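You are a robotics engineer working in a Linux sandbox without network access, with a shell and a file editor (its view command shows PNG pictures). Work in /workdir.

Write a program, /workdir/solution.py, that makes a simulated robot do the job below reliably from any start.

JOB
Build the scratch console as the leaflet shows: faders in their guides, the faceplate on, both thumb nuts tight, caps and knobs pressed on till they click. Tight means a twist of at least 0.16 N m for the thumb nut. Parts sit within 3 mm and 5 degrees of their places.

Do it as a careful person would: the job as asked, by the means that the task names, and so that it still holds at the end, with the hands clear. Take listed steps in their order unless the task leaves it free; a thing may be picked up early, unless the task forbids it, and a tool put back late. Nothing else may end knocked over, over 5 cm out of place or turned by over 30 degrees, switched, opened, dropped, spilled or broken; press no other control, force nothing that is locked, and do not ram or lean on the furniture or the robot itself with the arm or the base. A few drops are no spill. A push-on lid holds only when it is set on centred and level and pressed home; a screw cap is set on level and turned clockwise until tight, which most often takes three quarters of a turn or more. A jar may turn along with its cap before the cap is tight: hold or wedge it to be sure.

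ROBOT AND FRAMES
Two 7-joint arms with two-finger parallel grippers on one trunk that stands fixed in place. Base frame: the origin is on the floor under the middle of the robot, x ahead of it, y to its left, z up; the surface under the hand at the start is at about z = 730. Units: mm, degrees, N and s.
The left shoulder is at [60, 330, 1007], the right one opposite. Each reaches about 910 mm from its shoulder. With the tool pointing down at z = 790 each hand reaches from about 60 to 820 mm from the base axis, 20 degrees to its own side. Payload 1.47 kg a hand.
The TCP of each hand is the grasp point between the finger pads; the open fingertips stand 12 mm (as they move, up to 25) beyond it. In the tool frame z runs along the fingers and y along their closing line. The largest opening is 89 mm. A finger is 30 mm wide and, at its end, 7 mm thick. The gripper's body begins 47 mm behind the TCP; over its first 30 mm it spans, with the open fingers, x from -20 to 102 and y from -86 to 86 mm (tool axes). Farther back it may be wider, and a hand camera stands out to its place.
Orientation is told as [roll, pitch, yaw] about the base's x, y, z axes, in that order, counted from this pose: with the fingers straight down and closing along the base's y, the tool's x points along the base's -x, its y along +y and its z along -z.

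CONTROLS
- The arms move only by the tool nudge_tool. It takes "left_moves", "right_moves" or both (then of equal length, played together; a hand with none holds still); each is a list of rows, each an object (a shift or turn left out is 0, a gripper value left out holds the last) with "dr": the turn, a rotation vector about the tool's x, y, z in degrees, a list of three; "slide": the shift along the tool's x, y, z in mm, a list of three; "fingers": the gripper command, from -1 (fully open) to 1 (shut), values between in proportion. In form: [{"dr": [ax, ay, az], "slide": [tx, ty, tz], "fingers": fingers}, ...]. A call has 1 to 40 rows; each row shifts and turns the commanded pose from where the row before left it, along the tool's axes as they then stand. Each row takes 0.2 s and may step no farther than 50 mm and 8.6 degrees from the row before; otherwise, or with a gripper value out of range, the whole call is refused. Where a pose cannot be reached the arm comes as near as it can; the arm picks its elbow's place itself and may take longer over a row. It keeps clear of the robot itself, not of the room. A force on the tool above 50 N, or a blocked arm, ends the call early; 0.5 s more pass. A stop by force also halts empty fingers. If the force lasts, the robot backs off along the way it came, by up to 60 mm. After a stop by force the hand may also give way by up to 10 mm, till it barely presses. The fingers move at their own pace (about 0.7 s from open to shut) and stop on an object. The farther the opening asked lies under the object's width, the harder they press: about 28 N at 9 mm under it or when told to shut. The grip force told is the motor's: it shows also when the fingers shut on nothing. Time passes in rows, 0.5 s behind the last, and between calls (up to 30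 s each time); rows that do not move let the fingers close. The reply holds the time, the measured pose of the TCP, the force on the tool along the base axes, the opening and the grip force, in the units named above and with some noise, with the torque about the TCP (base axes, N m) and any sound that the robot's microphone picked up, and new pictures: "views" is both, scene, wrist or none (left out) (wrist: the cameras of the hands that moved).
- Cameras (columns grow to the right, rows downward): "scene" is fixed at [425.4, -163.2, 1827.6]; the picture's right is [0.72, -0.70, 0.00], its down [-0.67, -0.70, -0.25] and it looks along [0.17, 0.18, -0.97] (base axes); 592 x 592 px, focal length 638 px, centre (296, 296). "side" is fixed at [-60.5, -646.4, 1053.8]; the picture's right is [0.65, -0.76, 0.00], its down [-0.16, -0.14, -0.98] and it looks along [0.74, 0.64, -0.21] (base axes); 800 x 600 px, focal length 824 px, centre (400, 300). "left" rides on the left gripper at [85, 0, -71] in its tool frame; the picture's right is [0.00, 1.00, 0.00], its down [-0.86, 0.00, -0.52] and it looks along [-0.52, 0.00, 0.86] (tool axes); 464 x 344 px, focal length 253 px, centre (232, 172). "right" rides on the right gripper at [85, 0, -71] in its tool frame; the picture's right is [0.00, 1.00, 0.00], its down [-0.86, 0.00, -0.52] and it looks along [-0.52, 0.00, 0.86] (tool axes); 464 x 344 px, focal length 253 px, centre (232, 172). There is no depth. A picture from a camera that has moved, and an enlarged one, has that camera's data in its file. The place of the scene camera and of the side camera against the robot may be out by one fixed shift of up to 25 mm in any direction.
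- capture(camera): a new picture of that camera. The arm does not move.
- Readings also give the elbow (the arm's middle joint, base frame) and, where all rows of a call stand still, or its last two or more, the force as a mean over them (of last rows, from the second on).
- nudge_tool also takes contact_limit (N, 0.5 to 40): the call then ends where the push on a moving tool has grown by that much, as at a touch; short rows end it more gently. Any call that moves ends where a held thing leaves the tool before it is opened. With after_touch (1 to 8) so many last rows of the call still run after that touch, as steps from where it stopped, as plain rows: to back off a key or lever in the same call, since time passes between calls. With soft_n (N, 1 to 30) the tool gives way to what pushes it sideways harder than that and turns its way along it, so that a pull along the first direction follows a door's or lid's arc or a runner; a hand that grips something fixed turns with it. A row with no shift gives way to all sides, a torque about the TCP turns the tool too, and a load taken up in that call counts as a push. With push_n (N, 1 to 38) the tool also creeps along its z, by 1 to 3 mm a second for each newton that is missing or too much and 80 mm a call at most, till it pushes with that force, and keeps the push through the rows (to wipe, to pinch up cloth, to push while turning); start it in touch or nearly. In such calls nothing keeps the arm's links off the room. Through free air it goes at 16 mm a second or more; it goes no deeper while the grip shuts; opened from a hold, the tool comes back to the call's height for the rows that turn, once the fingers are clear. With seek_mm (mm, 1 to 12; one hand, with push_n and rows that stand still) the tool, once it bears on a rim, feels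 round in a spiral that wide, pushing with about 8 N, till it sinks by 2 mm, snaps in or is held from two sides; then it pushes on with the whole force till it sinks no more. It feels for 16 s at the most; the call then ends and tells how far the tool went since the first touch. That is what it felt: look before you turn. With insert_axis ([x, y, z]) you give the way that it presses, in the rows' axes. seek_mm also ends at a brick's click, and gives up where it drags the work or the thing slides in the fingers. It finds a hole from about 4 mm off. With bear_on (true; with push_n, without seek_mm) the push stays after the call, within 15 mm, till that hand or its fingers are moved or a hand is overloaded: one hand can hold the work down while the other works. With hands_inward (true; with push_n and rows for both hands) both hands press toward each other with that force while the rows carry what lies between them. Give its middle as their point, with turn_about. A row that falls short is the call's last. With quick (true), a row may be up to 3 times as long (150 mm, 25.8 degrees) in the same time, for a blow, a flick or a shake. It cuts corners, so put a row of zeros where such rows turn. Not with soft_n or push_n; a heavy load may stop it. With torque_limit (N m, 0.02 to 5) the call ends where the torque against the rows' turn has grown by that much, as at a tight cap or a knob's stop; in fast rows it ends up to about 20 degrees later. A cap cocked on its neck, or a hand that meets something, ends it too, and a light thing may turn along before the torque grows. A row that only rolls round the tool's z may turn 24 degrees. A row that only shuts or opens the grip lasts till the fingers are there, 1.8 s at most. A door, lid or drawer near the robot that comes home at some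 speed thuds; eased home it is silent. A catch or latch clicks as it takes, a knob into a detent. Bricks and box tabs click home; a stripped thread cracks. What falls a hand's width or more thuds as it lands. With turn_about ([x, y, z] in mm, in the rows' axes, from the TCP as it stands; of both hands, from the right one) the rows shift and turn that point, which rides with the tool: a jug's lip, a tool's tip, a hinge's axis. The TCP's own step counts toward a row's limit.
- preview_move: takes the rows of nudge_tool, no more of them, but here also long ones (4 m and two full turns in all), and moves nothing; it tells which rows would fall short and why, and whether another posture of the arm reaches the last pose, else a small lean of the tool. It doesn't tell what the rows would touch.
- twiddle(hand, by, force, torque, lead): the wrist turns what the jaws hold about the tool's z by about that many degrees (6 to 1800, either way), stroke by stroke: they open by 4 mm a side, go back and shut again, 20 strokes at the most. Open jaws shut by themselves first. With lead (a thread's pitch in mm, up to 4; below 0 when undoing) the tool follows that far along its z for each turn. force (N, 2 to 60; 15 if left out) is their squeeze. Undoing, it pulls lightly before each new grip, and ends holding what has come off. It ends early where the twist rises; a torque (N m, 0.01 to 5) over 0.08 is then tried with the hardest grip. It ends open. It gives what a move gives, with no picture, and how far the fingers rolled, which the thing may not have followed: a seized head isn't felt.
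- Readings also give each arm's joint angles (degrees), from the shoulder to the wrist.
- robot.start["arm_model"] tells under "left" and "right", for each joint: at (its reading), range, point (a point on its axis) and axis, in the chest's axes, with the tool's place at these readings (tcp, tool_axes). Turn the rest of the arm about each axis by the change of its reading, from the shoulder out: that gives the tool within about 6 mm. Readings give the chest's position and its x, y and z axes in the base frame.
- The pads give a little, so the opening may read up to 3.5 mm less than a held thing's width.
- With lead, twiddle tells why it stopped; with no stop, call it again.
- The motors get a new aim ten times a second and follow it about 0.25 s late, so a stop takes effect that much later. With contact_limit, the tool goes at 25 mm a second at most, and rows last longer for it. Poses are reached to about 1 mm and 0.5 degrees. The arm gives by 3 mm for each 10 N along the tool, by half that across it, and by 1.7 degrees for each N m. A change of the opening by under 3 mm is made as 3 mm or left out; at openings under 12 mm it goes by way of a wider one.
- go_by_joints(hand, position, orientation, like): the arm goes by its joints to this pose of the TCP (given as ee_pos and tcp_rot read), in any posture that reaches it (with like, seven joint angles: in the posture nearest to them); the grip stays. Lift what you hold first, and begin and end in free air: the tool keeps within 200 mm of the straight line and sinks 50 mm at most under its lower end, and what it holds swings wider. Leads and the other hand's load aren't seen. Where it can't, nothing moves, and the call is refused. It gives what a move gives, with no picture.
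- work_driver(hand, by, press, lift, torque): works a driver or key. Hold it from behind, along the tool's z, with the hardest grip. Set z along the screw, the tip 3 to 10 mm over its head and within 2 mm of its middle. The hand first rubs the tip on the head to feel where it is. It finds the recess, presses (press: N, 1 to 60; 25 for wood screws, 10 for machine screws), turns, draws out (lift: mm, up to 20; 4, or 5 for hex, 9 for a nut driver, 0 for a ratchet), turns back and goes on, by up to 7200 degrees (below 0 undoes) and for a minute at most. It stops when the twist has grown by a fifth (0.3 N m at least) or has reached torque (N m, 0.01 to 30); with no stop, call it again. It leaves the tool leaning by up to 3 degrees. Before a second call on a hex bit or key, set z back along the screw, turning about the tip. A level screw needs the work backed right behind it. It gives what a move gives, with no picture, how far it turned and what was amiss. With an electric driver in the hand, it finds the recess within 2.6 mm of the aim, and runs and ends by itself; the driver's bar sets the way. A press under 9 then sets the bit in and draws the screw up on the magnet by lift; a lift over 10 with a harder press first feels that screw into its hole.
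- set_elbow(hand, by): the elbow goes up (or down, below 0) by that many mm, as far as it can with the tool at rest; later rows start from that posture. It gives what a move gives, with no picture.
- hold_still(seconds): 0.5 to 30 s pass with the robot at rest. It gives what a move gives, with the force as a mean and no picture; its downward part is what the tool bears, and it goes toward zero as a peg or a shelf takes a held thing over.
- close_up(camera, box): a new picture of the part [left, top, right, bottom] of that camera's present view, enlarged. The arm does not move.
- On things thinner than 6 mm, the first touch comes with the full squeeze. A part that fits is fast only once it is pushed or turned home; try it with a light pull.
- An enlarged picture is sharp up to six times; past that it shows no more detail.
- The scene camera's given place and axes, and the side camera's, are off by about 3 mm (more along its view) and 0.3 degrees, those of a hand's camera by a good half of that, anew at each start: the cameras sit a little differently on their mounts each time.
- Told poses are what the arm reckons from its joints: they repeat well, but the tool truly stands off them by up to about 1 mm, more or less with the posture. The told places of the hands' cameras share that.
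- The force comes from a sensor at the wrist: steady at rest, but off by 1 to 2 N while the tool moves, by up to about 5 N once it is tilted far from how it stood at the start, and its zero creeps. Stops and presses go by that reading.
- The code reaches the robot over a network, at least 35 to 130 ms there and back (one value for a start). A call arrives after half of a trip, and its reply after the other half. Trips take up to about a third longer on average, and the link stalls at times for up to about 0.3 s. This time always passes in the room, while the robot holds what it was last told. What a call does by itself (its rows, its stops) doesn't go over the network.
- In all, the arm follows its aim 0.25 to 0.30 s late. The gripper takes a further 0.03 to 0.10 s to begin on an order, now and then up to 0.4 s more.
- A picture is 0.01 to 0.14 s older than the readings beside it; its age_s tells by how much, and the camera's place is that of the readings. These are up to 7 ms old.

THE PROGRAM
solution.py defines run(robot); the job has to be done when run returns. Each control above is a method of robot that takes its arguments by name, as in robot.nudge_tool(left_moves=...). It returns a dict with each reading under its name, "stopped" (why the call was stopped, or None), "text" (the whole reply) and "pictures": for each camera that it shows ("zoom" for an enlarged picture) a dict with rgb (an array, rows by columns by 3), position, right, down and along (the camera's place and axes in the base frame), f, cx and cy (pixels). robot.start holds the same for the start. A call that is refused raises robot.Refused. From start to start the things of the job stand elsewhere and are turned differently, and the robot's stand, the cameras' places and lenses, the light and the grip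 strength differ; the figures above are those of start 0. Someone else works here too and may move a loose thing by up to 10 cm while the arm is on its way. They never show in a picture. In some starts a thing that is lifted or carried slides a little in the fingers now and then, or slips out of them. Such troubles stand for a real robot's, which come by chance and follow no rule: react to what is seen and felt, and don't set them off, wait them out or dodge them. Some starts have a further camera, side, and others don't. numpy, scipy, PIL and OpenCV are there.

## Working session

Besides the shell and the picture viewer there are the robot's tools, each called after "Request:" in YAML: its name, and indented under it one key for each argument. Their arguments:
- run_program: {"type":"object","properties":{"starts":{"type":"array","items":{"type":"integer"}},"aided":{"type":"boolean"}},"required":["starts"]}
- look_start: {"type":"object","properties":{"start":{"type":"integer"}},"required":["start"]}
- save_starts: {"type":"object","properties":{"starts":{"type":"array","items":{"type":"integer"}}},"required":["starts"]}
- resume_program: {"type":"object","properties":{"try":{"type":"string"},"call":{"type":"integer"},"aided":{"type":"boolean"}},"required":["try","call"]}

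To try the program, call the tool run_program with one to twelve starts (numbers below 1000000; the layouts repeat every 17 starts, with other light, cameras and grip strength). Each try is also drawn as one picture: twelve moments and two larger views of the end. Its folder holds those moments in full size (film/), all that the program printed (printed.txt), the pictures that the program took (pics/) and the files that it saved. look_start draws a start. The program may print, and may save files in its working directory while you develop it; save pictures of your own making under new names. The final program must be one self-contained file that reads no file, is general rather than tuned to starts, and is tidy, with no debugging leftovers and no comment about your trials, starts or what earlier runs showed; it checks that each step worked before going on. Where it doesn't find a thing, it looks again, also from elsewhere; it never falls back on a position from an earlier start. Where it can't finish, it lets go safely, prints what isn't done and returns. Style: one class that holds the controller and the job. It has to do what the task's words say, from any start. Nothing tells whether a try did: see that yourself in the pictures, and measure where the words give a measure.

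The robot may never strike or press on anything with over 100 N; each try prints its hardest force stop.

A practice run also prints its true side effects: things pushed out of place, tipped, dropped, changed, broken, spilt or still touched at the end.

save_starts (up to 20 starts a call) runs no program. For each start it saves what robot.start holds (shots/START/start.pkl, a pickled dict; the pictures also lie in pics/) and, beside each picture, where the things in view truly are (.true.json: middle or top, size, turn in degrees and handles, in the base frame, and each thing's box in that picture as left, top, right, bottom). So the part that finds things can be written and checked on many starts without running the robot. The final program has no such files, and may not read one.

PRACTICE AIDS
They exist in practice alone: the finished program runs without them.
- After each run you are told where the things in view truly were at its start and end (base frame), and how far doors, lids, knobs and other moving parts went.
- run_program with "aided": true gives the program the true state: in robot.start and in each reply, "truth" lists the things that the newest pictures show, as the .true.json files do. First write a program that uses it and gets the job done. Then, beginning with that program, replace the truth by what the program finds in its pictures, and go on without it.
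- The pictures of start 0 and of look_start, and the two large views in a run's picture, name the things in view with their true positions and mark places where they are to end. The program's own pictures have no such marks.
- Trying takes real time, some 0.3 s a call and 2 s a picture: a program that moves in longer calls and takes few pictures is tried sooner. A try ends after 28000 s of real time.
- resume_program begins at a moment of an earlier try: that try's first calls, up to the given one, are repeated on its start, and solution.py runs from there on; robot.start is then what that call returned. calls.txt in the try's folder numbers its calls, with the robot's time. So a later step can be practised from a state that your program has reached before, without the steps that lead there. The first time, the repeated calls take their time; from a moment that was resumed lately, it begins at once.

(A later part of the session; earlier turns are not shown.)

Request:
run_program:
  starts: [1,2,3,4,5,6,7,8,9,10,11,14]
  aided: true

```text
start 1: the program ran to its end; ended at 1316 s after 516 calls; force stops 0; side effects: none; picture: runs/015_start1/film.png
truly, at the start (base frame, mm): channel fader middle [503.0, 110.0, 751.0], turned 1.0 degrees; channel fader middle [464.0, -356.0, 751.0], turned -172.0 degrees; crossfader middle [683.0, -272.0, 751.0], turned 25.0 degrees; faceplate middle [714.0, 415.0, 740.0], turned 125.0 degrees; channel fader cap middle [710.0, -160.0, 736.0], turned -75.0 degrees; channel fader cap middle [559.0, -224.0, 736.0], turned 10.0 degrees; crossfader cap middle [454.0, -104.0, 736.0], turned -148.0 degrees; thumb nut middle [630.0, -359.0, 739.0], turned -8.0 degrees; thumb nut middle [857.0, -283.0, 739.0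], turned 118.0 degrees; filter knob middle [580.0, -323.0, 740.0], turned -29.0 degrees; master knob middle [638.0, -190.0, 740.0], turned 125.0 degrees; filter knob middle [439.0, -47.0, 740.0], turned 41.0 degrees; console chassis middle [680.0, 50.0, 773.0], turned -90.0 degrees
truly, at the end (base frame, mm): channel fader middle [666.0, -4.0, 794.0], turned -92.0 degrees; channel fader middle [671.0, 105.0, 794.0], turned -92.0 degrees; crossfader middle [593.0, 54.0, 794.0], turned 178.0 degrees; faceplate middle [677.0, 50.0, 806.0], turned -93.0 degrees; channel fader cap middle [666.0, -4.0, 812.0], turned -93.0 degrees; channel fader cap middle [671.0, 105.0, 812.0], turned -93.0 degrees; crossfader cap middle [593.0, 54.0, 812.0], turned -3.0 degrees; thumb nut middle [779.0, -34.0, 807.0], turned -11.0 degrees; thumb nut middle [575.0, 134.0, 807.0], turned 103.0 degrees; filter knob middle [753.0, -1.0, 811.0], turned -46.0 degrees; master knob middle [755.0, 47.0, 811.0], turned 150.0 degrees; filter knob middle [757.0, 95.0, 811.0], turned 40.0 degrees
The console is built.
calls 516 views 122 clock 1316 cpu 161 real 2552

start 2: the program ran to its end; ended at 1264 s after 432 calls; force stops 0; side effects: none; picture: runs/015_start2/film.png
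truly, at the start (base frame, mm): channel fader middle [529.0, -217.0, 751.0], turned -40.0 degrees; channel fader middle [427.0, -237.0, 751.0], turned 107.0 degrees; crossfader middle [598.0, -306.0, 751.0], turned -106.0 degrees; faceplate middle [462.0, 211.0, 740.0], turned 99.0 degrees; channel fader cap middle [701.0, -474.0, 736.0], turned -27.0 degrees; channel fader cap middle [727.0, -180.0, 736.0], turned 99.0 degrees; crossfader cap middle [714.0, -235.0, 736.0], turned 11.0 degrees; thumb nut middle [347.0, -453.0, 739.0], turned -107.0 degrees; thumb nut middle [714.0, -413.0, 739.0], turned -95.0 degrees; filter knob middle [603.0, -201.0, 740.0], turned 145.0 degrees; master knob middle [407.0, -139.0, 740.0], turned 51.0 degrees; filter knob middle [468.0, -338.0, 740.0], turned 40.0 degrees; console chassis middle [580.0, -50.0, 773.0], turned -90.0 degrees
truly, at the end (base frame, mm): channel fader middle [572.0, -104.0, 794.0], turned -90.0 degrees; channel fader middle [572.0, 5.0, 794.0], turned 90.0 degrees; crossfader middle [496.0, -49.0, 794.0], turned 0.0 degrees; faceplate middle [580.0, -50.0, 806.0], turned -90.0 degrees; channel fader cap middle [572.0, 5.0, 812.0], turned -90.0 degrees; channel fader cap middle [572.0, -104.0, 812.0], turned 91.0 degrees; crossfader cap middle [496.0, -49.0, 812.0], turned 0.0 degrees; thumb nut middle [685.0, -130.0, 807.0], turned -89.0 degrees; thumb nut middle [475.0, 30.0, 807.0], turned -73.0 degrees; filter knob middle [658.0, -98.0, 811.0], turned 57.0 degrees; master knob middle [658.0, -50.0, 811.0], turned 50.0 degrees; filter knob middle [658.0, -2.0, 811.0], turned 72.0 degrees
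The console is built.
calls 432 views 118 clock 1264 cpu 157 real 2535

start 3: the simulator could not run this start; take another

start 4: the program ran to its end; ended at 1393 s after 545 calls; force stops 0; side effects: none; picture: runs/015_start4/film.png
truly, at the start (base frame, mm): channel fader middle [451.0, -93.0, 751.0], turned -54.0 degrees; channel fader middle [505.0, -212.0, 751.0], turned 95.0 degrees; crossfader middle [744.0, -414.0, 751.0], turned 90.0 degrees; faceplate middle [611.0, 312.0, 740.0], turned -81.0 degrees; channel fader cap middle [523.0, -325.0, 736.0], turned 95.0 degrees; channel fader cap middle [629.0, -352.0, 736.0], turned -132.0 degrees; crossfader cap middle [784.0, -338.0, 736.0], turned -102.0 degrees; thumb nut middle [720.0, -253.0, 739.0], turned 137.0 degrees; thumb nut middle [599.0, -193.0, 739.0], turned 65.0 degrees; filter knob middle [574.0, -134.0, 740.0], turned 164.0 degrees; master knob middle [481.0, -278.0, 740.0], turned -48.0 degrees; filter knob middle [584.0, -254.0, 740.0], turned -21.0 degrees; console chassis middle [680.0, 50.0, 773.0], turned -90.0 degrees
truly, at the end (base frame, mm): channel fader middle [671.0, -5.0, 794.0], turned -91.0 degrees; channel fader middle [673.0, 104.0, 794.0], turned 89.0 degrees; crossfader middle [596.0, 51.0, 794.0], turned 179.0 degrees; faceplate middle [681.0, 50.0, 806.0], turned -91.0 degrees; channel fader cap middle [673.0, 104.0, 812.0], turned 89.0 degrees; channel fader cap middle [671.0, -5.0, 812.0], turned -90.0 degrees; crossfader cap middle [596.0, 51.0, 812.0], turned -1.0 degrees; thumb nut middle [576.0, 131.0, 807.0], turned 161.0 degrees; thumb nut middle [784.0, -32.0, 807.0], turned 53.0 degrees; filter knob middle [758.0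, 1.0, 811.0], turned 127.0 degrees; master knob middle [758.0, 49.0, 811.0], turned -32.0 degrees; filter knob middle [759.0, 97.0, 811.0], turned 24.0 degrees
!! t847 travel: stopped in row 7 (right hand): the held thing left the tool; the commanded pose is now the
!! t1243 pick: the master knob is not between the fingers
The console is built.
calls 545 views 139 clock 1392 cpu 164 real 2677

start 5: the simulator could not run this start; take another

start 6: the simulator could not run this start; take another

start 7: the simulator could not run this start; take another

start 8: the program did not end by itself; ended at 517 s after 240 calls; force stops 0; side effects: mx plate is still touched; picture: runs/015_start8/film.png
truly, at the start (base frame, mm): channel fader middle [724.0, -421.0, 751.0], turned 145.0 degrees; channel fader middle [730.0, -199.0, 751.0], turned -72.0 degrees; crossfader middle [482.0, -548.0, 751.0], turned -90.0 degrees; faceplate middle [580.0, 287.0, 740.0], turned 56.0 degrees; channel fader cap middle [519.0, 89.0, 736.0], turned -54.0 degrees; channel fader cap middle [450.0, -301.0, 736.0], turned -114.0 degrees; crossfader cap middle [520.0, -250.0, 736.0], turned 70.0 degrees; thumb nut middle [286.0, -97.0, 739.0], turned -44.0 degrees; thumb nut middle [394.0, -254.0, 739.0], turned -23.0 degrees; filter knob middle [652.0, -244.0, 740.0], turned 25.0 degrees; master knob middle [402.0, -166.0, 740.0], turned -118.0 degrees; filter knob middle [475.0, -218.0, 740.0], turned 164.0 degrees; console chassis middle [580.0, -50.0, 773.0], turned -90.0 degrees
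truly, at the end (base frame, mm): channel fader middle [572.0, 6.0, 794.0], turned 90.0 degrees; crossfader middle [496.0, -50.0, 794.0], turned 0.0 degrees; faceplate middle [580.0, 286.0, 755.0], turned 55.0 degrees; channel fader cap middle [519.0, 89.0, 736.0], turned -54.0 degrees; channel fader cap middle [450.0, -301.0, 736.0], turned -114.0 degrees; crossfader cap middle [520.0, -250.0, 736.0], turned 70.0 degrees; thumb nut middle [286.0, -97.0, 739.0], turned -44.0 degrees; thumb nut middle [394.0, -254.0, 739.0], turned -23.0 degrees; filter knob middle [652.0, -244.0, 740.0], turned 25.0 degrees; master knob middle [402.0, -166.0, 740.0], turned -118.0 degrees; filter knob middle [475.0, -218.0, 740.0], turned 164.0 degrees; console chassis middle [580.0, -50.0, 773.0], turned -90.0 degrees

start 9: the program ran to its end; ended at 1294 s after 486 calls; force stops 0; side effects: none; picture: runs/015_start9/film.png
truly, at the start (base frame, mm): channel fader middle [425.0, -326.0, 751.0], turned 134.0 degrees; channel fader middle [534.0, -412.0, 751.0], turned -46.0 degrees; crossfader middle [631.0, -349.0, 751.0], turned 44.0 degrees; faceplate middle [389.0, 192.0, 740.0], turned 84.0 degrees; channel fader cap middle [456.0, -479.0, 736.0], turned 55.0 degrees; channel fader cap middle [520.0, -272.0, 736.0], turned -55.0 degrees; crossfader cap middle [612.0, -519.0, 736.0], turned -168.0 degrees; thumb nut middle [398.0, -121.0, 739.0], turned -134.0 degrees; thumb nut middle [449.0, -251.0, 739.0], turned -24.0 degrees; filter knob middle [416.0, -29.0, 740.0], turned 37.0 degrees; master knob middle [617.0, -476.0, 740.0], turned -114.0 degrees; filter knob middle [782.0, -290.0, 740.0], turned -87.0 degrees; console chassis middle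 [580.0, -50.0, 773.0], turned -90.0 degrees
truly, at the end (base frame, mm): channel fader middle [572.0, 5.0, 794.0], turned 90.0 degrees; channel fader middle [572.0, -105.0, 794.0], turned -90.0 degrees; crossfader middle [496.0, -49.0, 794.0], turned 180.0 degrees; faceplate middle [580.0, -50.0, 806.0], turned -90.0 degrees; channel fader cap middle [572.0, 5.0, 812.0], turned 90.0 degrees; channel fader cap middle [572.0, -105.0, 812.0], turned -90.0 degrees; crossfader cap middle [496.0, -49.0, 812.0], turned -1.0 degrees; thumb nut middle [475.0, 30.0, 807.0], turned -143.0 degrees; thumb nut middle [685.0, -130.0, 807.0], turned -47.0 degrees; filter knob middle [658.0, -2.0, 811.0], turned 51.0 degrees; master knob middle [658.0, -50.0, 811.0], turned -73.0 degrees; filter knob middle [658.0, -98.0, 811.0], turned -90.0 degrees
!! t199 feel: stopped in row 6 (right hand): the held thing left the tool; the commanded pose is now the
!! t1182 travel: stopped in row 10 (right hand): the held thing left the tool; the commanded pose is now th
The console is built.
calls 486 views 131 clock 1294 cpu 177 real 2537

start 10: the simulator could not run this start; take another

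start 11: the program ran to its end; ended at 1385 s after 543 calls; force stops 0; side effects: none; picture: runs/015_start11/film.png
truly, at the start (base frame, mm): channel fader middle [508.0, -68.0, 751.0], turned 178.0 degrees; channel fader middle [614.0, -209.0, 751.0], turned 109.0 degrees; crossfader middle [730.0, -321.0, 751.0], turned 134.0 degrees; faceplate middle [589.0, 449.0, 740.0], turned -57.0 degrees; channel fader cap middle [718.0, -191.0, 736.0], turned 36.0 degrees; channel fader cap middle [567.0, -114.0, 736.0], turned 71.0 degrees; crossfader cap middle [424.0, 132.0, 736.0], turned 67.0 degrees; thumb nut middle [413.0, 2.0, 739.0], turned 108.0 degrees; thumb nut middle [701.0, -94.0, 739.0], turned -72.0 degrees; filter knob middle [797.0, 26.0, 740.0], turned 166.0 degrees; master knob middle [521.0, -305.0, 740.0], turned -50.0 degrees; filter knob middle [748.0, -51.0, 740.0], turned 118.0 degrees; console chassis middle [630.0, 100.0, 773.0], turned -90.0 degrees
truly, at the end (base frame, mm): channel fader middle [620.0, 154.0, 794.0], turned 88.0 degrees; channel fader middle [616.0, 45.0, 794.0], turned 88.0 degrees; crossfader middle [543.0, 102.0, 794.0], turned 178.0 degrees; faceplate middle [627.0, 99.0, 806.0], turned -92.0 degrees; channel fader cap middle [616.0, 45.0, 812.0], turned -92.0 degrees; channel fader cap middle [620.0, 154.0, 812.0], turned 89.0 degrees; crossfader cap middle [543.0, 102.0, 812.0], turned 178.0 degrees; thumb nut middle [729.0, 16.0, 807.0], turned 41.0 degrees; thumb nut middle [524.0, 182.0, 807.0], turned -65.0 degrees; filter knob middle [703.0, 49.0, 811.0], turned 161.0 degrees; master knob middle [704.0, 97.0, 811.0], turned -6.0 degrees; filter knob middle [706.0, 145.0, 811.0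], turned 118.0 degrees
!! t367 pick: the hand met something on its way
The console is built.
calls 543 views 128 clock 1384 cpu 156 real 2519

start 14: the program ran to its end; ended at 1367 s after 530 calls; force stops 0; side effects: none; picture: runs/015_start14/film.png
truly, at the start (base frame, mm): channel fader middle [634.0, -181.0, 751.0], turned 175.0 degrees; channel fader middle [756.0, -258.0, 751.0], turned -111.0 degrees; crossfader middle [691.0, -388.0, 751.0], turned 5.0 degrees; faceplate middle [705.0, 289.0, 740.0], turned 127.0 degrees; channel fader cap middle [567.0, -234.0, 736.0], turned -91.0 degrees; channel fader cap middle [868.0, -198.0, 736.0], turned 78.0 degrees; crossfader cap middle [676.0, -276.0, 736.0], turned 54.0 degrees; thumb nut middle [766.0, -145.0, 739.0], turned 106.0 degrees; thumb nut middle [614.0, -291.0, 739.0], turned 94.0 degrees; filter knob middle [744.0, -316.0, 740.0], turned -139.0 degrees; master knob middle [854.0, -103.0, 740.0], turned 28.0 degrees; filter knob middle [447.0, -234.0, 740.0], turned -158.0 degrees; console chassis middle [680.0, 0.0, 773.0], turned -90.0 degrees
truly, at the end (base frame, mm): channel fader middle [665.0, 57.0, 794.0], turned 91.0 degrees; channel fader middle [667.0, -53.0, 794.0], turned -89.0 degrees; crossfader middle [591.0, 1.0, 794.0], turned -179.0 degrees; faceplate middle [674.0, 2.0, 806.0], turned -89.0 degrees; channel fader cap middle [665.0, 57.0, 812.0], turned -89.0 degrees; channel fader cap middle [667.0, -53.0, 812.0], turned 91.0 degrees; crossfader cap middle [591.0, 1.0, 812.0], turned 2.0 degrees; thumb nut middle [568.0, 81.0, 807.0], turned 86.0 degrees; thumb nut middle [781.0, -76.0, 807.0], turned 86.0 degrees; filter knob middle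 [753.0, -45.0, 811.0], turned -147.0 degrees; master knob middle [752.0, 3.0, 811.0], turned 106.0 degrees; filter knob middle [752.0, 51.0, 811.0], turned -136.0 degrees
!! t168 travel: stopped in row 7 (right hand): the held thing left the tool; the commanded pose is now the
The console is built.
calls 530 views 133 clock 1367 cpu 162 real 2501
```

```bash
cd /workdir; ls; wc -l src/*.py; ls runs | tail -20
```

```text
dev
pics
runs
shots
solution.py
src
start0
tmp
  303 src/a_model.py
  396 src/b_vision.py
 1056 src/c_console.py
 1755 total
010_start9
011_start9
012_start7
013_start0
014_start1
014_start14
014_start7
014_start9
015_start1
015_start10
015_start11
015_start14
015_start2
015_start3
015_start4
015_start5
015_start6
015_start7
015_start8
015_start9
```

```bash
cd /workdir; ls runs/015_start8; tail -15 runs/015_start8/log.txt | cut -c1-220; cat runs/015_start8/printed.txt | tail; tail -5 runs/015_start8/calls.txt | cut -c1-200; cat dev/footer.py
```

```text
calls.txt
film
film.png
log.txt
pics
printed.txt
solution.py
  fetch faceplate 
    find -> faceplate<579.1 285.5 733.2 x146> 0.99/587 
      placing -> <0.0 0.0 66.0 x0> 
    fitting_grasp -> grasp(<579.1 285.5 763.5 x-34> w30 o44) 
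    pick faceplate<579.1 285.5 733.2 x146> 0.99/587 grasp(<579.1 285.5 763.5 x-34> w30 o44) 
      grip 44.00 -> None @<484.5 -35.1 945.5 x-126> F[-0.1 -0.1  0. ] o43.8 t501
      travel <579.1 285.5 813.5 x-34> @<578.8 285.2 812.6 x-34> F[-0.4  0.   0.1] o43.8 t505 [ -5  22  10 116  -5  43 -25]
      inspect faceplate<579.1 285.5 733.2 x146> 0.99/587 
        support (view92) <579.1 287.2 730.4 x146> 0.97 838
        recognise view92 [579.1 285.5 733.2] 15 -> faceplate<579.1 287.2 730.4 x146> 0.97/396
      inspect -> True 
      feel <579.1 287.2 768.7 x-34> 5.00 -> False @<579.0 287.5 768.8 x-34> F[-0.1  0.1  0.2] o43.8 t509
      feel <579.1 287.2 760.7 x-34> 3 -> False @<579.7 286.5 760.4 x-35> F[-0.2 -0.1  0.1] o43.8 t511
      grip 0 -> None @<579.6 286.6 760.6 x-35> F[0.8 0.1 0.1] o30.1 t513
    pick -> True cpu2.1
236 505.5 s close_up
237 508.8 s nudge_tool
238 511.0 s nudge_tool
239 512.6 s nudge_tool
240 517.1 s nudge_tool


# ======================= DEV FOOTER (never in the final file) =======================
import time as _t, pickle as _p, traceback as _tb, os as _os
from PIL import Image as _I
np.set_printoptions(suppress=True, precision=1, linewidth=200)
_LOG = open('log.txt', 'w'); _D = [0]; _C = [None]; _N = [0]
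def _log(*a): print('  ' * _D[0] + ' '.join(str(x) for x in a), file=_LOG, flush=True)
def _s(x):
    if isinstance(x, np.ndarray) and x.shape == (4, 4):
        up = np.degrees(np.arccos(min(1, abs(x[2, 2]))))
        return '<%.1f %.1f %.1f x%.0f%s>' % (*x[:3, 3], bearing(x[:3, 0] if up < 70 else x[:3, 2]), ' t%.0f' % up if up > 1.5 else '')
    if isinstance(x, SimpleNamespace):
        d = vars(x)
        if 'rgb' in d: return 'view%d' % d.get('n', -1)
        if 'up' in d: return 'grasp(%s w%.0f o%.0f)' % (_s(x.tool), x.width, d.get('opening', 0))
        if 'place' in d: return x.kind
        if 'T' in d: return '%s%s%s' % (d.get('kind', ''), _s(x.T), ' %.2f/%.0f' % (x.share, x.merit) if 'share' in d else '')
        return 'ns'
    if isinstance(x, (tuple, list)): return '(' + ','.join(_s(y) for y in x[:4]) + ')'
    if isinstance(x, np.ndarray) and x.ndim == 2: return 'array'
    if isinstance(x, float): return '%.2f' % x
    return str(x)
def _state(c):
    return '@%s F%s o%.1f t%.0f' % (_s(c.tool()), np.array(c.read('ft_force')), c.read('opening'), c.now['clock'])
def _wrap(name, quiet=False):
    f = getattr(Console, name)
    def g(self, *a, **k):
        if not quiet: _log(name, *[_s(x) for x in a], k or '')
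        _D[0] += 1; t0 = _t.process_time()
        try:
            r = f(self, *a, **k)
        except Exception as e:
            _D[0] -= 1
            if not getattr(e, 'seen', 0):
                e.seen = 1; _log('!!', name, repr(e), _state(self), self.read('joint angles'))
                print('!! t%.0f %s: %s' % (self.now['clock'], name, str(e)[:90]))
                if not isinstance(e, RuntimeError): _log(_tb.format_exc())
            raise
        _D[0] -= 1; dt = _t.process_time() - t0
        if quiet == 'state': _log(name, *[_s(x) for x in a], '->', _s(r), _state(self))
        elif quiet == 'joints': _log(name, *[_s(x) for x in a], _state(self), np.round(self.read('joint angles')).astype(int))
        elif quiet or r is not None: _log(name, '->', _s(r), 'cpu%.1f' % dt if dt > 1 else '')
        return r
    setattr(Console, name, g)
for _n in _LOUD:
    if hasattr(Console, _n): _wrap(_n)
for _n in ('feel', 'grip'): _wrap(_n, 'state')
for _n in ('travel', 'swing'): _wrap(_n, 'joints')
for _n in ('fitting_grasp', 'moving_plan', 'placing', 'fit_console', 'check_hold', 'height', 'find'): _wrap(_n, True)
_forget = Console.forget
def _forgetd(self, part):
    import sys
    if sys._getframe(1).f_code.co_name not in ('pick', 'resume'): _log('FORGET', _s(part), 'by', sys._getframe(1).f_code.co_name, 'view', len(_V) - 1)
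    return _forget(self, part)
Console.forget = _forgetd
_enter = Console.enter
def _enterd(self, part):
    old = list(self.parts); _enter(self, part)
    gone = [_s(p) for p in old if not any(p is q for q in self.parts)]
    if gone: _log('REPLACED', gone, 'by', _s(part))
Console.enter = _enterd
_P = [0]; _press = Console.press
def _pressd(self, *a):
    _P[0] = 1
    try: return _press(self, *a)
    finally: _P[0] = 0
Console.press = _pressd
_drag = Console.drag
def _dragd(self, *a):
    _P[0] = 1
    try: return _drag(self, *a)
    finally: _P[0] = 0
Console.drag = _dragd
_cmd = Console.command
def _command(self, control, **a):
    _C[0] = self; r = _cmd(self, control, **a); _N[0] += 1
    known = ('clock', 'left_', 'right_', 'chest', 'truth', 'stops so far', 'left joints', 'right joints')
    ex = [l[:110] for l in r['text'].split('\n') if l.strip() and not l.startswith(known) and 'as was asked' not in l]
    if control not in ('capture', 'close_up') and (ex or 'seek_mm' in a or _P[0]): _log('>> call', _N[0], ex, _state(self))
    self.truth = r.get('truth') or getattr(self, 'truth', None)
    return r
Console.command = _command
_V = []
_view = Console.view
def _viewd(self, *a, **k):
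    v = _view(self, *a, **k); v.n = len(_V); v.fits = []; v.meta = dict(hand=self.hand, wood=self.wood.get(self.hand), console=self.console, done=len(self.done), truth=getattr(self, 'truth', None), tool=self.tool(), opening=self.read('opening'), parts=[(p.kind, p.T.copy()) for p in self.parts], room=self.room, table=self.table); _V.append(v); return v
Console.view = _viewd
_hold = Console.check_hold
def _holdd(self):
    _Q[0] += 1
    try: r = _hold(self)
    finally: _Q[0] -= 1
    support([_V[-1]], SHAPES[self.held.kind], self.tool() @ self.held.hold); return r
Console.check_hold = _holdd
_refine, _support, _recognise = refine, support, recognise
_Q = [0]
def support(views, pieces, T):
    r = _support(views, pieces, T)
    if not _Q[0]:
        _log('support', _s(views), _s(T), '%.2f %.0f' % r)
        for v in views: v.fits.append((T, list(pieces)))
    return r
def refine(*a, **k):
    r = _refine(*a, **k)
    if k.get('mount'): _log('seat', r[1][:3, 3], np.round(turn_vector(r[1]), 2).tolist())
    return r
_ft = fit_tilted
def fit_tilted(views, pieces, guesses):
    _Q[0] += 1
    try: r = _ft(views, pieces, guesses)
    finally: _Q[0] -= 1
    for f in sorted(r, key=lambda f: -f.merit)[:3][::-1]:
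        _log('tilted', _s(views), _s(f))
        for v in views: v.fits.append((f.T, list(pieces)))
    return r
_locate = locate
def locate(*a, **k):
    _Q[0] += 1
    try: r = _locate(*a, **k)
    finally: _Q[0] -= 1
    if not _Q[0] and r: _log('locate', _s(a[0]), _s(r[0])); a[0].fits.append((r[0].T, list(a[1])))
    return r
def recognise(view, wood, kinds, centre, radius, *a, **k):
    _Q[0] += 1
    try: r = _recognise(view, wood, kinds, centre, radius, *a, **k)
    finally: _Q[0] -= 1
    _log('recognise', _s(view), centre, '%.0f' % radius, '->', _s(r))
    if r: view.fits.append((r.T, SHAPES[r.kind]))
    return r
_run = run
def run(robot):
    t0 = _t.time()
    try: _run(robot)
    finally:
        out = []
        for v in _V:
            d = {k: x for k, x in vars(v).items() if k not in ('soft', 'screened', 'wood')}
            d['rgb'] = cv2.imencode('.png', v.rgb.astype(np.uint8))[1]; out.append(d)
        _p.dump(out, open('views.pkl', 'wb'))
        print('calls %d views %d clock %.0f cpu %.0f real %.0f' % (_N[0], len(_V), _C[0].now['clock'], _t.process_time(), _t.time() - t0))
```

```bash
cd /workdir; cat src/a_model.py
```

```text
"""Builds the scratch console: faders, faceplate, thumb nuts, fader caps and knobs.

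Units are mm, degrees and N. A pose is a 4 x 4 matrix. A thing's own frame has its origin in the
middle of its underside, z up, and y along the line on which the fingers usually close.
"""
import functools
import itertools
from types import SimpleNamespace

import cv2
import numpy as np
from numpy.lib.stride_tricks import sliding_window_view
from numpy.linalg import inv
from scipy.spatial.transform import Rotation

TABLE = 730.0
BOARD, GUIDE, RIM, DECK = 43.2, 54.3, 66.0, 68.0      # heights in the console
LEVER_TOP = SHAFT_TOP = 86.0
STUD_TOP = 76.6
CAP_SEAT, KNOB_SEAT = 72.0, 71.0
FULL_OPENING = 88.8
WRIST = 247.0                   # from the TCP back to the wrist
REACH = 685.0                   # from the shoulder, with the fingers straight down
MARGIN, GRAZE = 3.0, 0.7        # the least room round the hand, and under it on the table
GUIDES = [('channel fader', -8, 55, 0), ('channel fader', -8, -55, 0), ('crossfader', -84, 0, 90)]
STUDS = [(105, -80), (-105, 80)]
SHAFTS = [('filter knob', 78, 48), ('master knob', 78, 0), ('filter knob', 78, -48)]


# ---------------------------------------------------------------------------------------- poses

def wrap(angle, period=360):
    return (angle + period / 2) % period - period / 2


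def unit(angle):
    return np.array([np.cos(np.radians(angle)), np.sin(np.radians(angle)), 0.0])


def bearing(vector):
    return np.degrees(np.arctan2(vector[1], vector[0]))


def pose(x=0.0, y=0.0, z=0.0, yaw=0.0):
    T = np.eye(4)
    T[:3, 0], T[:3, 1], T[:3, 3] = unit(yaw), unit(yaw + 90), (x, y, z)
    return T


def turn(x=0.0, y=0.0, z=0.0):
    T = np.eye(4)
    T[:3, :3] = cv2.Rodrigues(np.radians([x, y, z], dtype=float))[0]
    return T


def turn_vector(T):
    return Rotation.from_matrix(T[:3, :3]).as_rotvec(degrees=True)


def apply(T, points):
    return np.asarray(points, float) @ T[:3, :3].T + T[:3, 3]


def raised(T, by):
    return pose(z=by) @ T


def tool_pose(point, heading, lean=0.0):
    """The tool with its camera toward `heading`; the fingertips swing that way by `lean`."""
    return pose(*point, heading) @ np.diag([1.0, -1, -1, 1]) @ turn(y=lean)


def heading_of(tool):
    return bearing(tool[:3, 1]) + 90


def angle_between(A, B):
    return np.degrees(np.arccos(np.clip(((A[:3, :3] * B[:3, :3]).sum() - 1) / 2, -1, 1)))


def distance(A, B):
    return np.linalg.norm(A[:3, 3] - B[:3, 3])


def solve_arm(model, goal, joints):
    """The joint angles near `joints` that bring the tool to `goal` (chest frame), or None."""
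    joints, free = np.array(joints, float), [0, 1, 3, 4, 5, 6]
    for _ in range(20):
        T, axes, points = np.eye(4), [], []
        for angle, axis, point in zip(joints - model['at'], model['axis'], model['point']):
            axes.append(T[:3, :3] @ axis)
            points.append(apply(T, point))
            link = turn(*np.multiply(axis, angle))
            link[:3, 3] = point - link[:3, :3] @ point
            T = T @ link
        tcp, rest = apply(T, model['tcp']), goal[:3, :3] @ model['tool_axes'] @ T[:3, :3].T
        error = np.r_[goal[:3, 3] - tcp, 200 * cv2.Rodrigues(rest)[0].ravel()]
        if np.linalg.norm(error) < 2:
            return joints
        slopes = np.c_[np.cross(axes, tcp - np.array(points)), 200 * np.array(axes)][free]
        change = np.degrees(np.linalg.solve(slopes @ slopes.T + 25 * np.eye(6), slopes @ error))
        joints[free] += change * min(1, 30 / abs(change).max())
    return None


# --------------------------------------------------------------------------------------- shapes

def piece(role, x, y, half_x, half_y, z0, z1, corner=0.0, bevel=0.0):
    """An upright prism with rounded corners.

    Roles: a 'solid' is seen and is in the way, a 'block' is only in the way, a 'hull' and a
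    'hole' are only seen, 'top' and 'bottom' are flat marks that face up or down.
    """
    return SimpleNamespace(role=role, centre=np.array([x, y, (z0 + z1) / 2]), corner=corner,
                           half=np.array([half_x, half_y, (z1 - z0) / 2]), bevel=bevel)


def disc(role, x, y, radius, z0, z1, bevel=0.0):
    return piece(role, x, y, radius, radius, z0, z1, radius, bevel)


def shifted(pieces, x, y, z, yaw=0):
    """The pieces moved within their frame; `yaw` is 0 or 90 and the pieces lie on their axis."""
    order = [1, 0, 2] if yaw else [0, 1, 2]
    return [SimpleNamespace(**{**vars(p), 'centre': p.centre[order] + (x, y, z),
                               'half': p.half[order]}) for p in pieces]


def fader_shape(length, width, slot):
    return [piece('solid', 0, 0, length - 0.3, width - 0.3, 0, 22),
            piece('top', 0, 0, slot, 1.7, 22, 22), piece('solid', 0, 0, 3, 1.25, 22, 42.8)]


def chassis_shape():
    pieces = [piece('hull', 0, 0, 125, 100, 0, RIM), piece('hole', 0, 0, 122, 97, BOARD, RIM),
              piece('block', 0, 0, 125, 100, 0, BOARD)]
    for side in (-1, 1):
        pieces += [piece('block', side * 123.5, 0, 1.5, 100, 0, RIM),
                   piece('block', 0, side * 98.5, 125, 1.5, 0, RIM)]
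    for kind, x, y, yaw in GUIDES:
        length, width = SHAPES[kind][0].half[:2] + 3.6
        pieces += shifted([piece('solid', 0, 0, length, width, BOARD, GUIDE)], x, y, 0, yaw)
    for _, x, y in SHAFTS:
        pieces += [piece('solid', x, y, 6.7, 6.7, BOARD, 64),
                   disc('solid', x, y, 3, 64, SHAFT_TOP, 1)]
    for x, y in STUDS:
        pieces += [disc('block', x, y, 6, BOARD, RIM), disc('solid', x, y, 3, RIM, STUD_TOP, 1)]
    return pieces


def plate_shape():
    pieces = [piece('solid', 0, 0, 125, 100, 0, 2), piece('solid', 0, 0, 34, 15, 2, 20, 1.5, 1.5)]
    for kind, x, y, yaw in GUIDES:
        pieces += shifted([piece('hole', 0, 0, 29.3 if yaw else 26.4, 2.75, 0, 2)], x, y, 0, yaw)
    pieces += [disc('hole', x, y, 4.3, 0, 2) for _, x, y in SHAFTS]
    return pieces + [disc('hole', x, y, 3.5, 0, 2) for x, y in STUDS]


def fingertip(opening):
    """How far the fingertips stand beyond the TCP."""
    return np.sqrt(55 ** 2 - (opening / 2 - 9) ** 2) - 29.9


def gripper_shape(opening):
    gap, tip = opening / 2, fingertip(opening)
    pieces = [piece('block', 0, 0, 28, 53, -85, -45), piece('block', 0, 0, 38, 53, -155, -85),
              piece('block', 0, 0, 48, 48, -300, -155), piece('block', -43, 0, 13, 15, -118, -81),
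              piece('block', 93, 0, 18, 13, -98, -65), piece('block', 57, 0, 20, 6, -125, -90)]
    knuckle = 58 + opening / 3
    for side in (-1, 1):
        for inner, outer, half_x, z0, z1 in ((gap, gap + 7, 15, tip - 10, tip),
                                             (gap, gap + 14, 15, tip - 42, tip - 10),
                                             (gap - 8, gap + 30, 14, tip - 56, tip - 42),
                                             (gap - 8, knuckle, 12, tip - 95, tip - 56)):
            pieces.append(piece('block', 0, side * (inner + outer) / 2, half_x,
                                (outer - inner) / 2, z0, z1))
    return pieces


CAP = [piece('solid', 0, 0, 6.1, 11, 0, 19, 1.5, 1.5), piece('top', 0, 0, 0.8, 9.5, 19, 19),
       piece('bottom', 0, 0, 3.4, 1.55, 0, 0)]
KNOB = [disc('solid', 0, 0, 10.4, 0, 17.4), disc('solid', 0, 0, 9, 19.4, 20),
        disc('top', 0, 0, 6.6, 20, 20), disc('bottom', 0, 0, 3.2, 0, 0)]
NUT = [disc('solid', 0, 0, 12.3, 6.8, 16.7), disc('solid', 0, 0, 7.5, 0, 5),
       disc('block', 0, 0, 10.5, 16.7, 18), disc('top', 0, 0, 11, 18, 18),
       disc('bottom', 0, 0, 4.2, 0, 0), disc('bottom', 0, 0, 3.1, 0, 0)]
SHAPES = {'channel fader': fader_shape(39, 12, 26), 'crossfader': fader_shape(46, 14, 29),
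          'channel cap': CAP, 'crossfader cap': CAP, 'filter knob': KNOB, 'master knob': KNOB,
          'thumb nut': NUT, 'faceplate': plate_shape()}
SHAPES['chassis'] = chassis_shape()


def solids(pieces):
    return [p for p in pieces if p.role in ('solid', 'block')]


def outline(p, step):
    """Points round a piece's cross-section, and their outward normals."""
    points, normals = [], []
    core = p.half[:2] - p.corner
    for side in range(4):
        normal, along = unit(90 * side)[:2].round(), unit(90 * side + 90)[:2].round()
        reach, span = abs(normal) @ core, abs(along) @ core
        count = int(np.ceil(2 * span / step))
        for t in (np.arange(count) + 0.5) / max(count, 1) * 2 - 1:
            points.append(normal * (reach + p.corner) + along * span * t)
            normals.append(normal)
        count = int(np.ceil(p.corner * np.pi / 2 / step))
        for angle in (np.arange(count) + 0.5) / max(count, 1) * 90:
            normals.append(unit(90 * side + angle)[:2])
            points.append(normal * reach + along * span + normals[-1] * p.corner)
    return np.array(points) + p.centre[:2], np.array(normals)


def skin(pieces, step=5.0):
    """Points that cover the surface of the solid pieces."""
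    clouds = []
    for p in solids(pieces):
        axes = [np.linspace(-1, 1, min(int(np.ceil(2 * h / step)), 12) + 1) for h in p.half]
        grid = np.stack(np.meshgrid(*axes), -1).reshape(-1, 3)
        grid = grid[abs(grid).max(1) > 0.999] * p.half
        core = np.clip(grid[:, :2], p.corner - p.half[:2], p.half[:2] - p.corner)
        out = grid[:, :2] - core
        grid[:, :2] = core + out * np.minimum(1, p.corner / (np.hypot(*out.T) + 1e-9))[:, None]
        clouds.append(grid + p.centre)
    return np.concatenate(clouds)


@functools.cache
def gripper_skin(opening):
    return skin(gripper_shape(opening))


def clearance(points, things, limit=30.0):
    """The least distance, up to `limit`, from points to things, each given as (pose, pieces)."""
    least = limit
    for T, pieces in things:
        local = ((points - T[:3, 3]) @ T[:3, :3]).T.copy()
        low, high = local.min(1), local.max(1)
        for p in solids(pieces):
            if np.any(p.centre + p.half < low - least) or np.any(p.centre - p.half > high + least):
                continue
            x, y, z = abs(local - p.centre[:, None]) - (p.half - (p.corner, p.corner, 0))[:, None]
            near = np.maximum(np.maximum(x, y) - p.corner, z) < least
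            x, y, z = x[near], y[near], z[near]
            flat = np.hypot(x.clip(0), y.clip(0)) + np.maximum(x, y).clip(None, 0) - p.corner
            gap = np.hypot(flat.clip(0), z.clip(0)) + np.maximum(flat, z).clip(None, 0)
            least = gap.min(initial=least)
    return least


def is_round(kind):
    return kind.endswith(('knob', 'nut'))


def levelling(kind, T, centre):
    """The least turn about `centre` that brings a part at pose T level, as it would rest."""
    if is_round(kind):
        T = T @ pose(yaw=bearing(T[2]))
    up = T[:3, np.argmax(abs(T[2, :3]))]
    axis = np.cross(up * np.sign(up[2]), (0, 0, 1))
    sine = np.linalg.norm(axis) + 1e-12
    return pose(*centre) @ turn(*axis / sine * np.degrees(np.arcsin(sine))) @ pose(*-centre)


def resting_poses(kind):
    """The ways a part can rest on a level surface, with the turn after which each looks alike."""
    if kind in ('faceplate', 'chassis'):
        ways = [(turn(), 360)]
    elif kind.endswith('fader'):
        ways = [(turn(), 180), (turn(x=90), 360)]
    elif is_round(kind):
        ways = [(turn(), 0), (turn(x=180), 0), (turn(y=90), 360)]
    else:
        ways = [(turn(), 180), (turn(x=180), 180), (turn(y=90), 360), (turn(x=90), 360)]
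    return [(set_on_level(kind, R), period) for R, period in ways]


def set_on_level(kind, R):
    """A part turned by R, moved so that it rests on z = 0 with its middle over the origin."""
    points = apply(R, SKINS[kind])
    return pose(*-apply(R, SHAPES[kind][0].centre)[:2], -points[:, 2].min()) @ R


def make_step(kind, x, y, yaw, seat, entry):
    """A part's place in the console; it meets its guide, stud or shaft at the height `entry`."""
    return SimpleNamespace(kind=kind, place=pose(x, y, seat, yaw), travel=entry - seat,
                           pieces=shifted(SHAPES[kind], x, y, seat, yaw))


SKINS = {kind: skin(pieces, 3.0) for kind, pieces in SHAPES.items()}
RESTS = {kind: resting_poses(kind) for kind in SHAPES}
HANDLES = {kind: SHAPES[kind][:1] for kind in SHAPES}
HANDLES.update({kind: solids(SHAPES[kind]) for kind in ('channel fader', 'crossfader')},
               faceplate=SHAPES['faceplate'][1:2])
HANDLES['thumb nut'].append(disc('solid', 0, 0, 7.5, 0, 18))
CAP_FOR = {'channel fader': 'channel cap', 'crossfader': 'crossfader cap'}
STEPS = ([make_step(*guide, BOARD, GUIDE) for guide in GUIDES]
         + [make_step('faceplate', 0, 0, 0, RIM, SHAFT_TOP)]
         + [make_step('thumb nut', x, y, 0, DECK, STUD_TOP) for x, y in STUDS]
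         + [make_step(CAP_FOR[kind], *place, CAP_SEAT, LEVER_TOP) for kind, *place in GUIDES]
         + [make_step(*shaft, 0, KNOB_SEAT, SHAFT_TOP) for shaft in SHAFTS])
SMALL_KINDS = [kind for kind in SHAPES if kind not in ('faceplate', 'chassis')]
```

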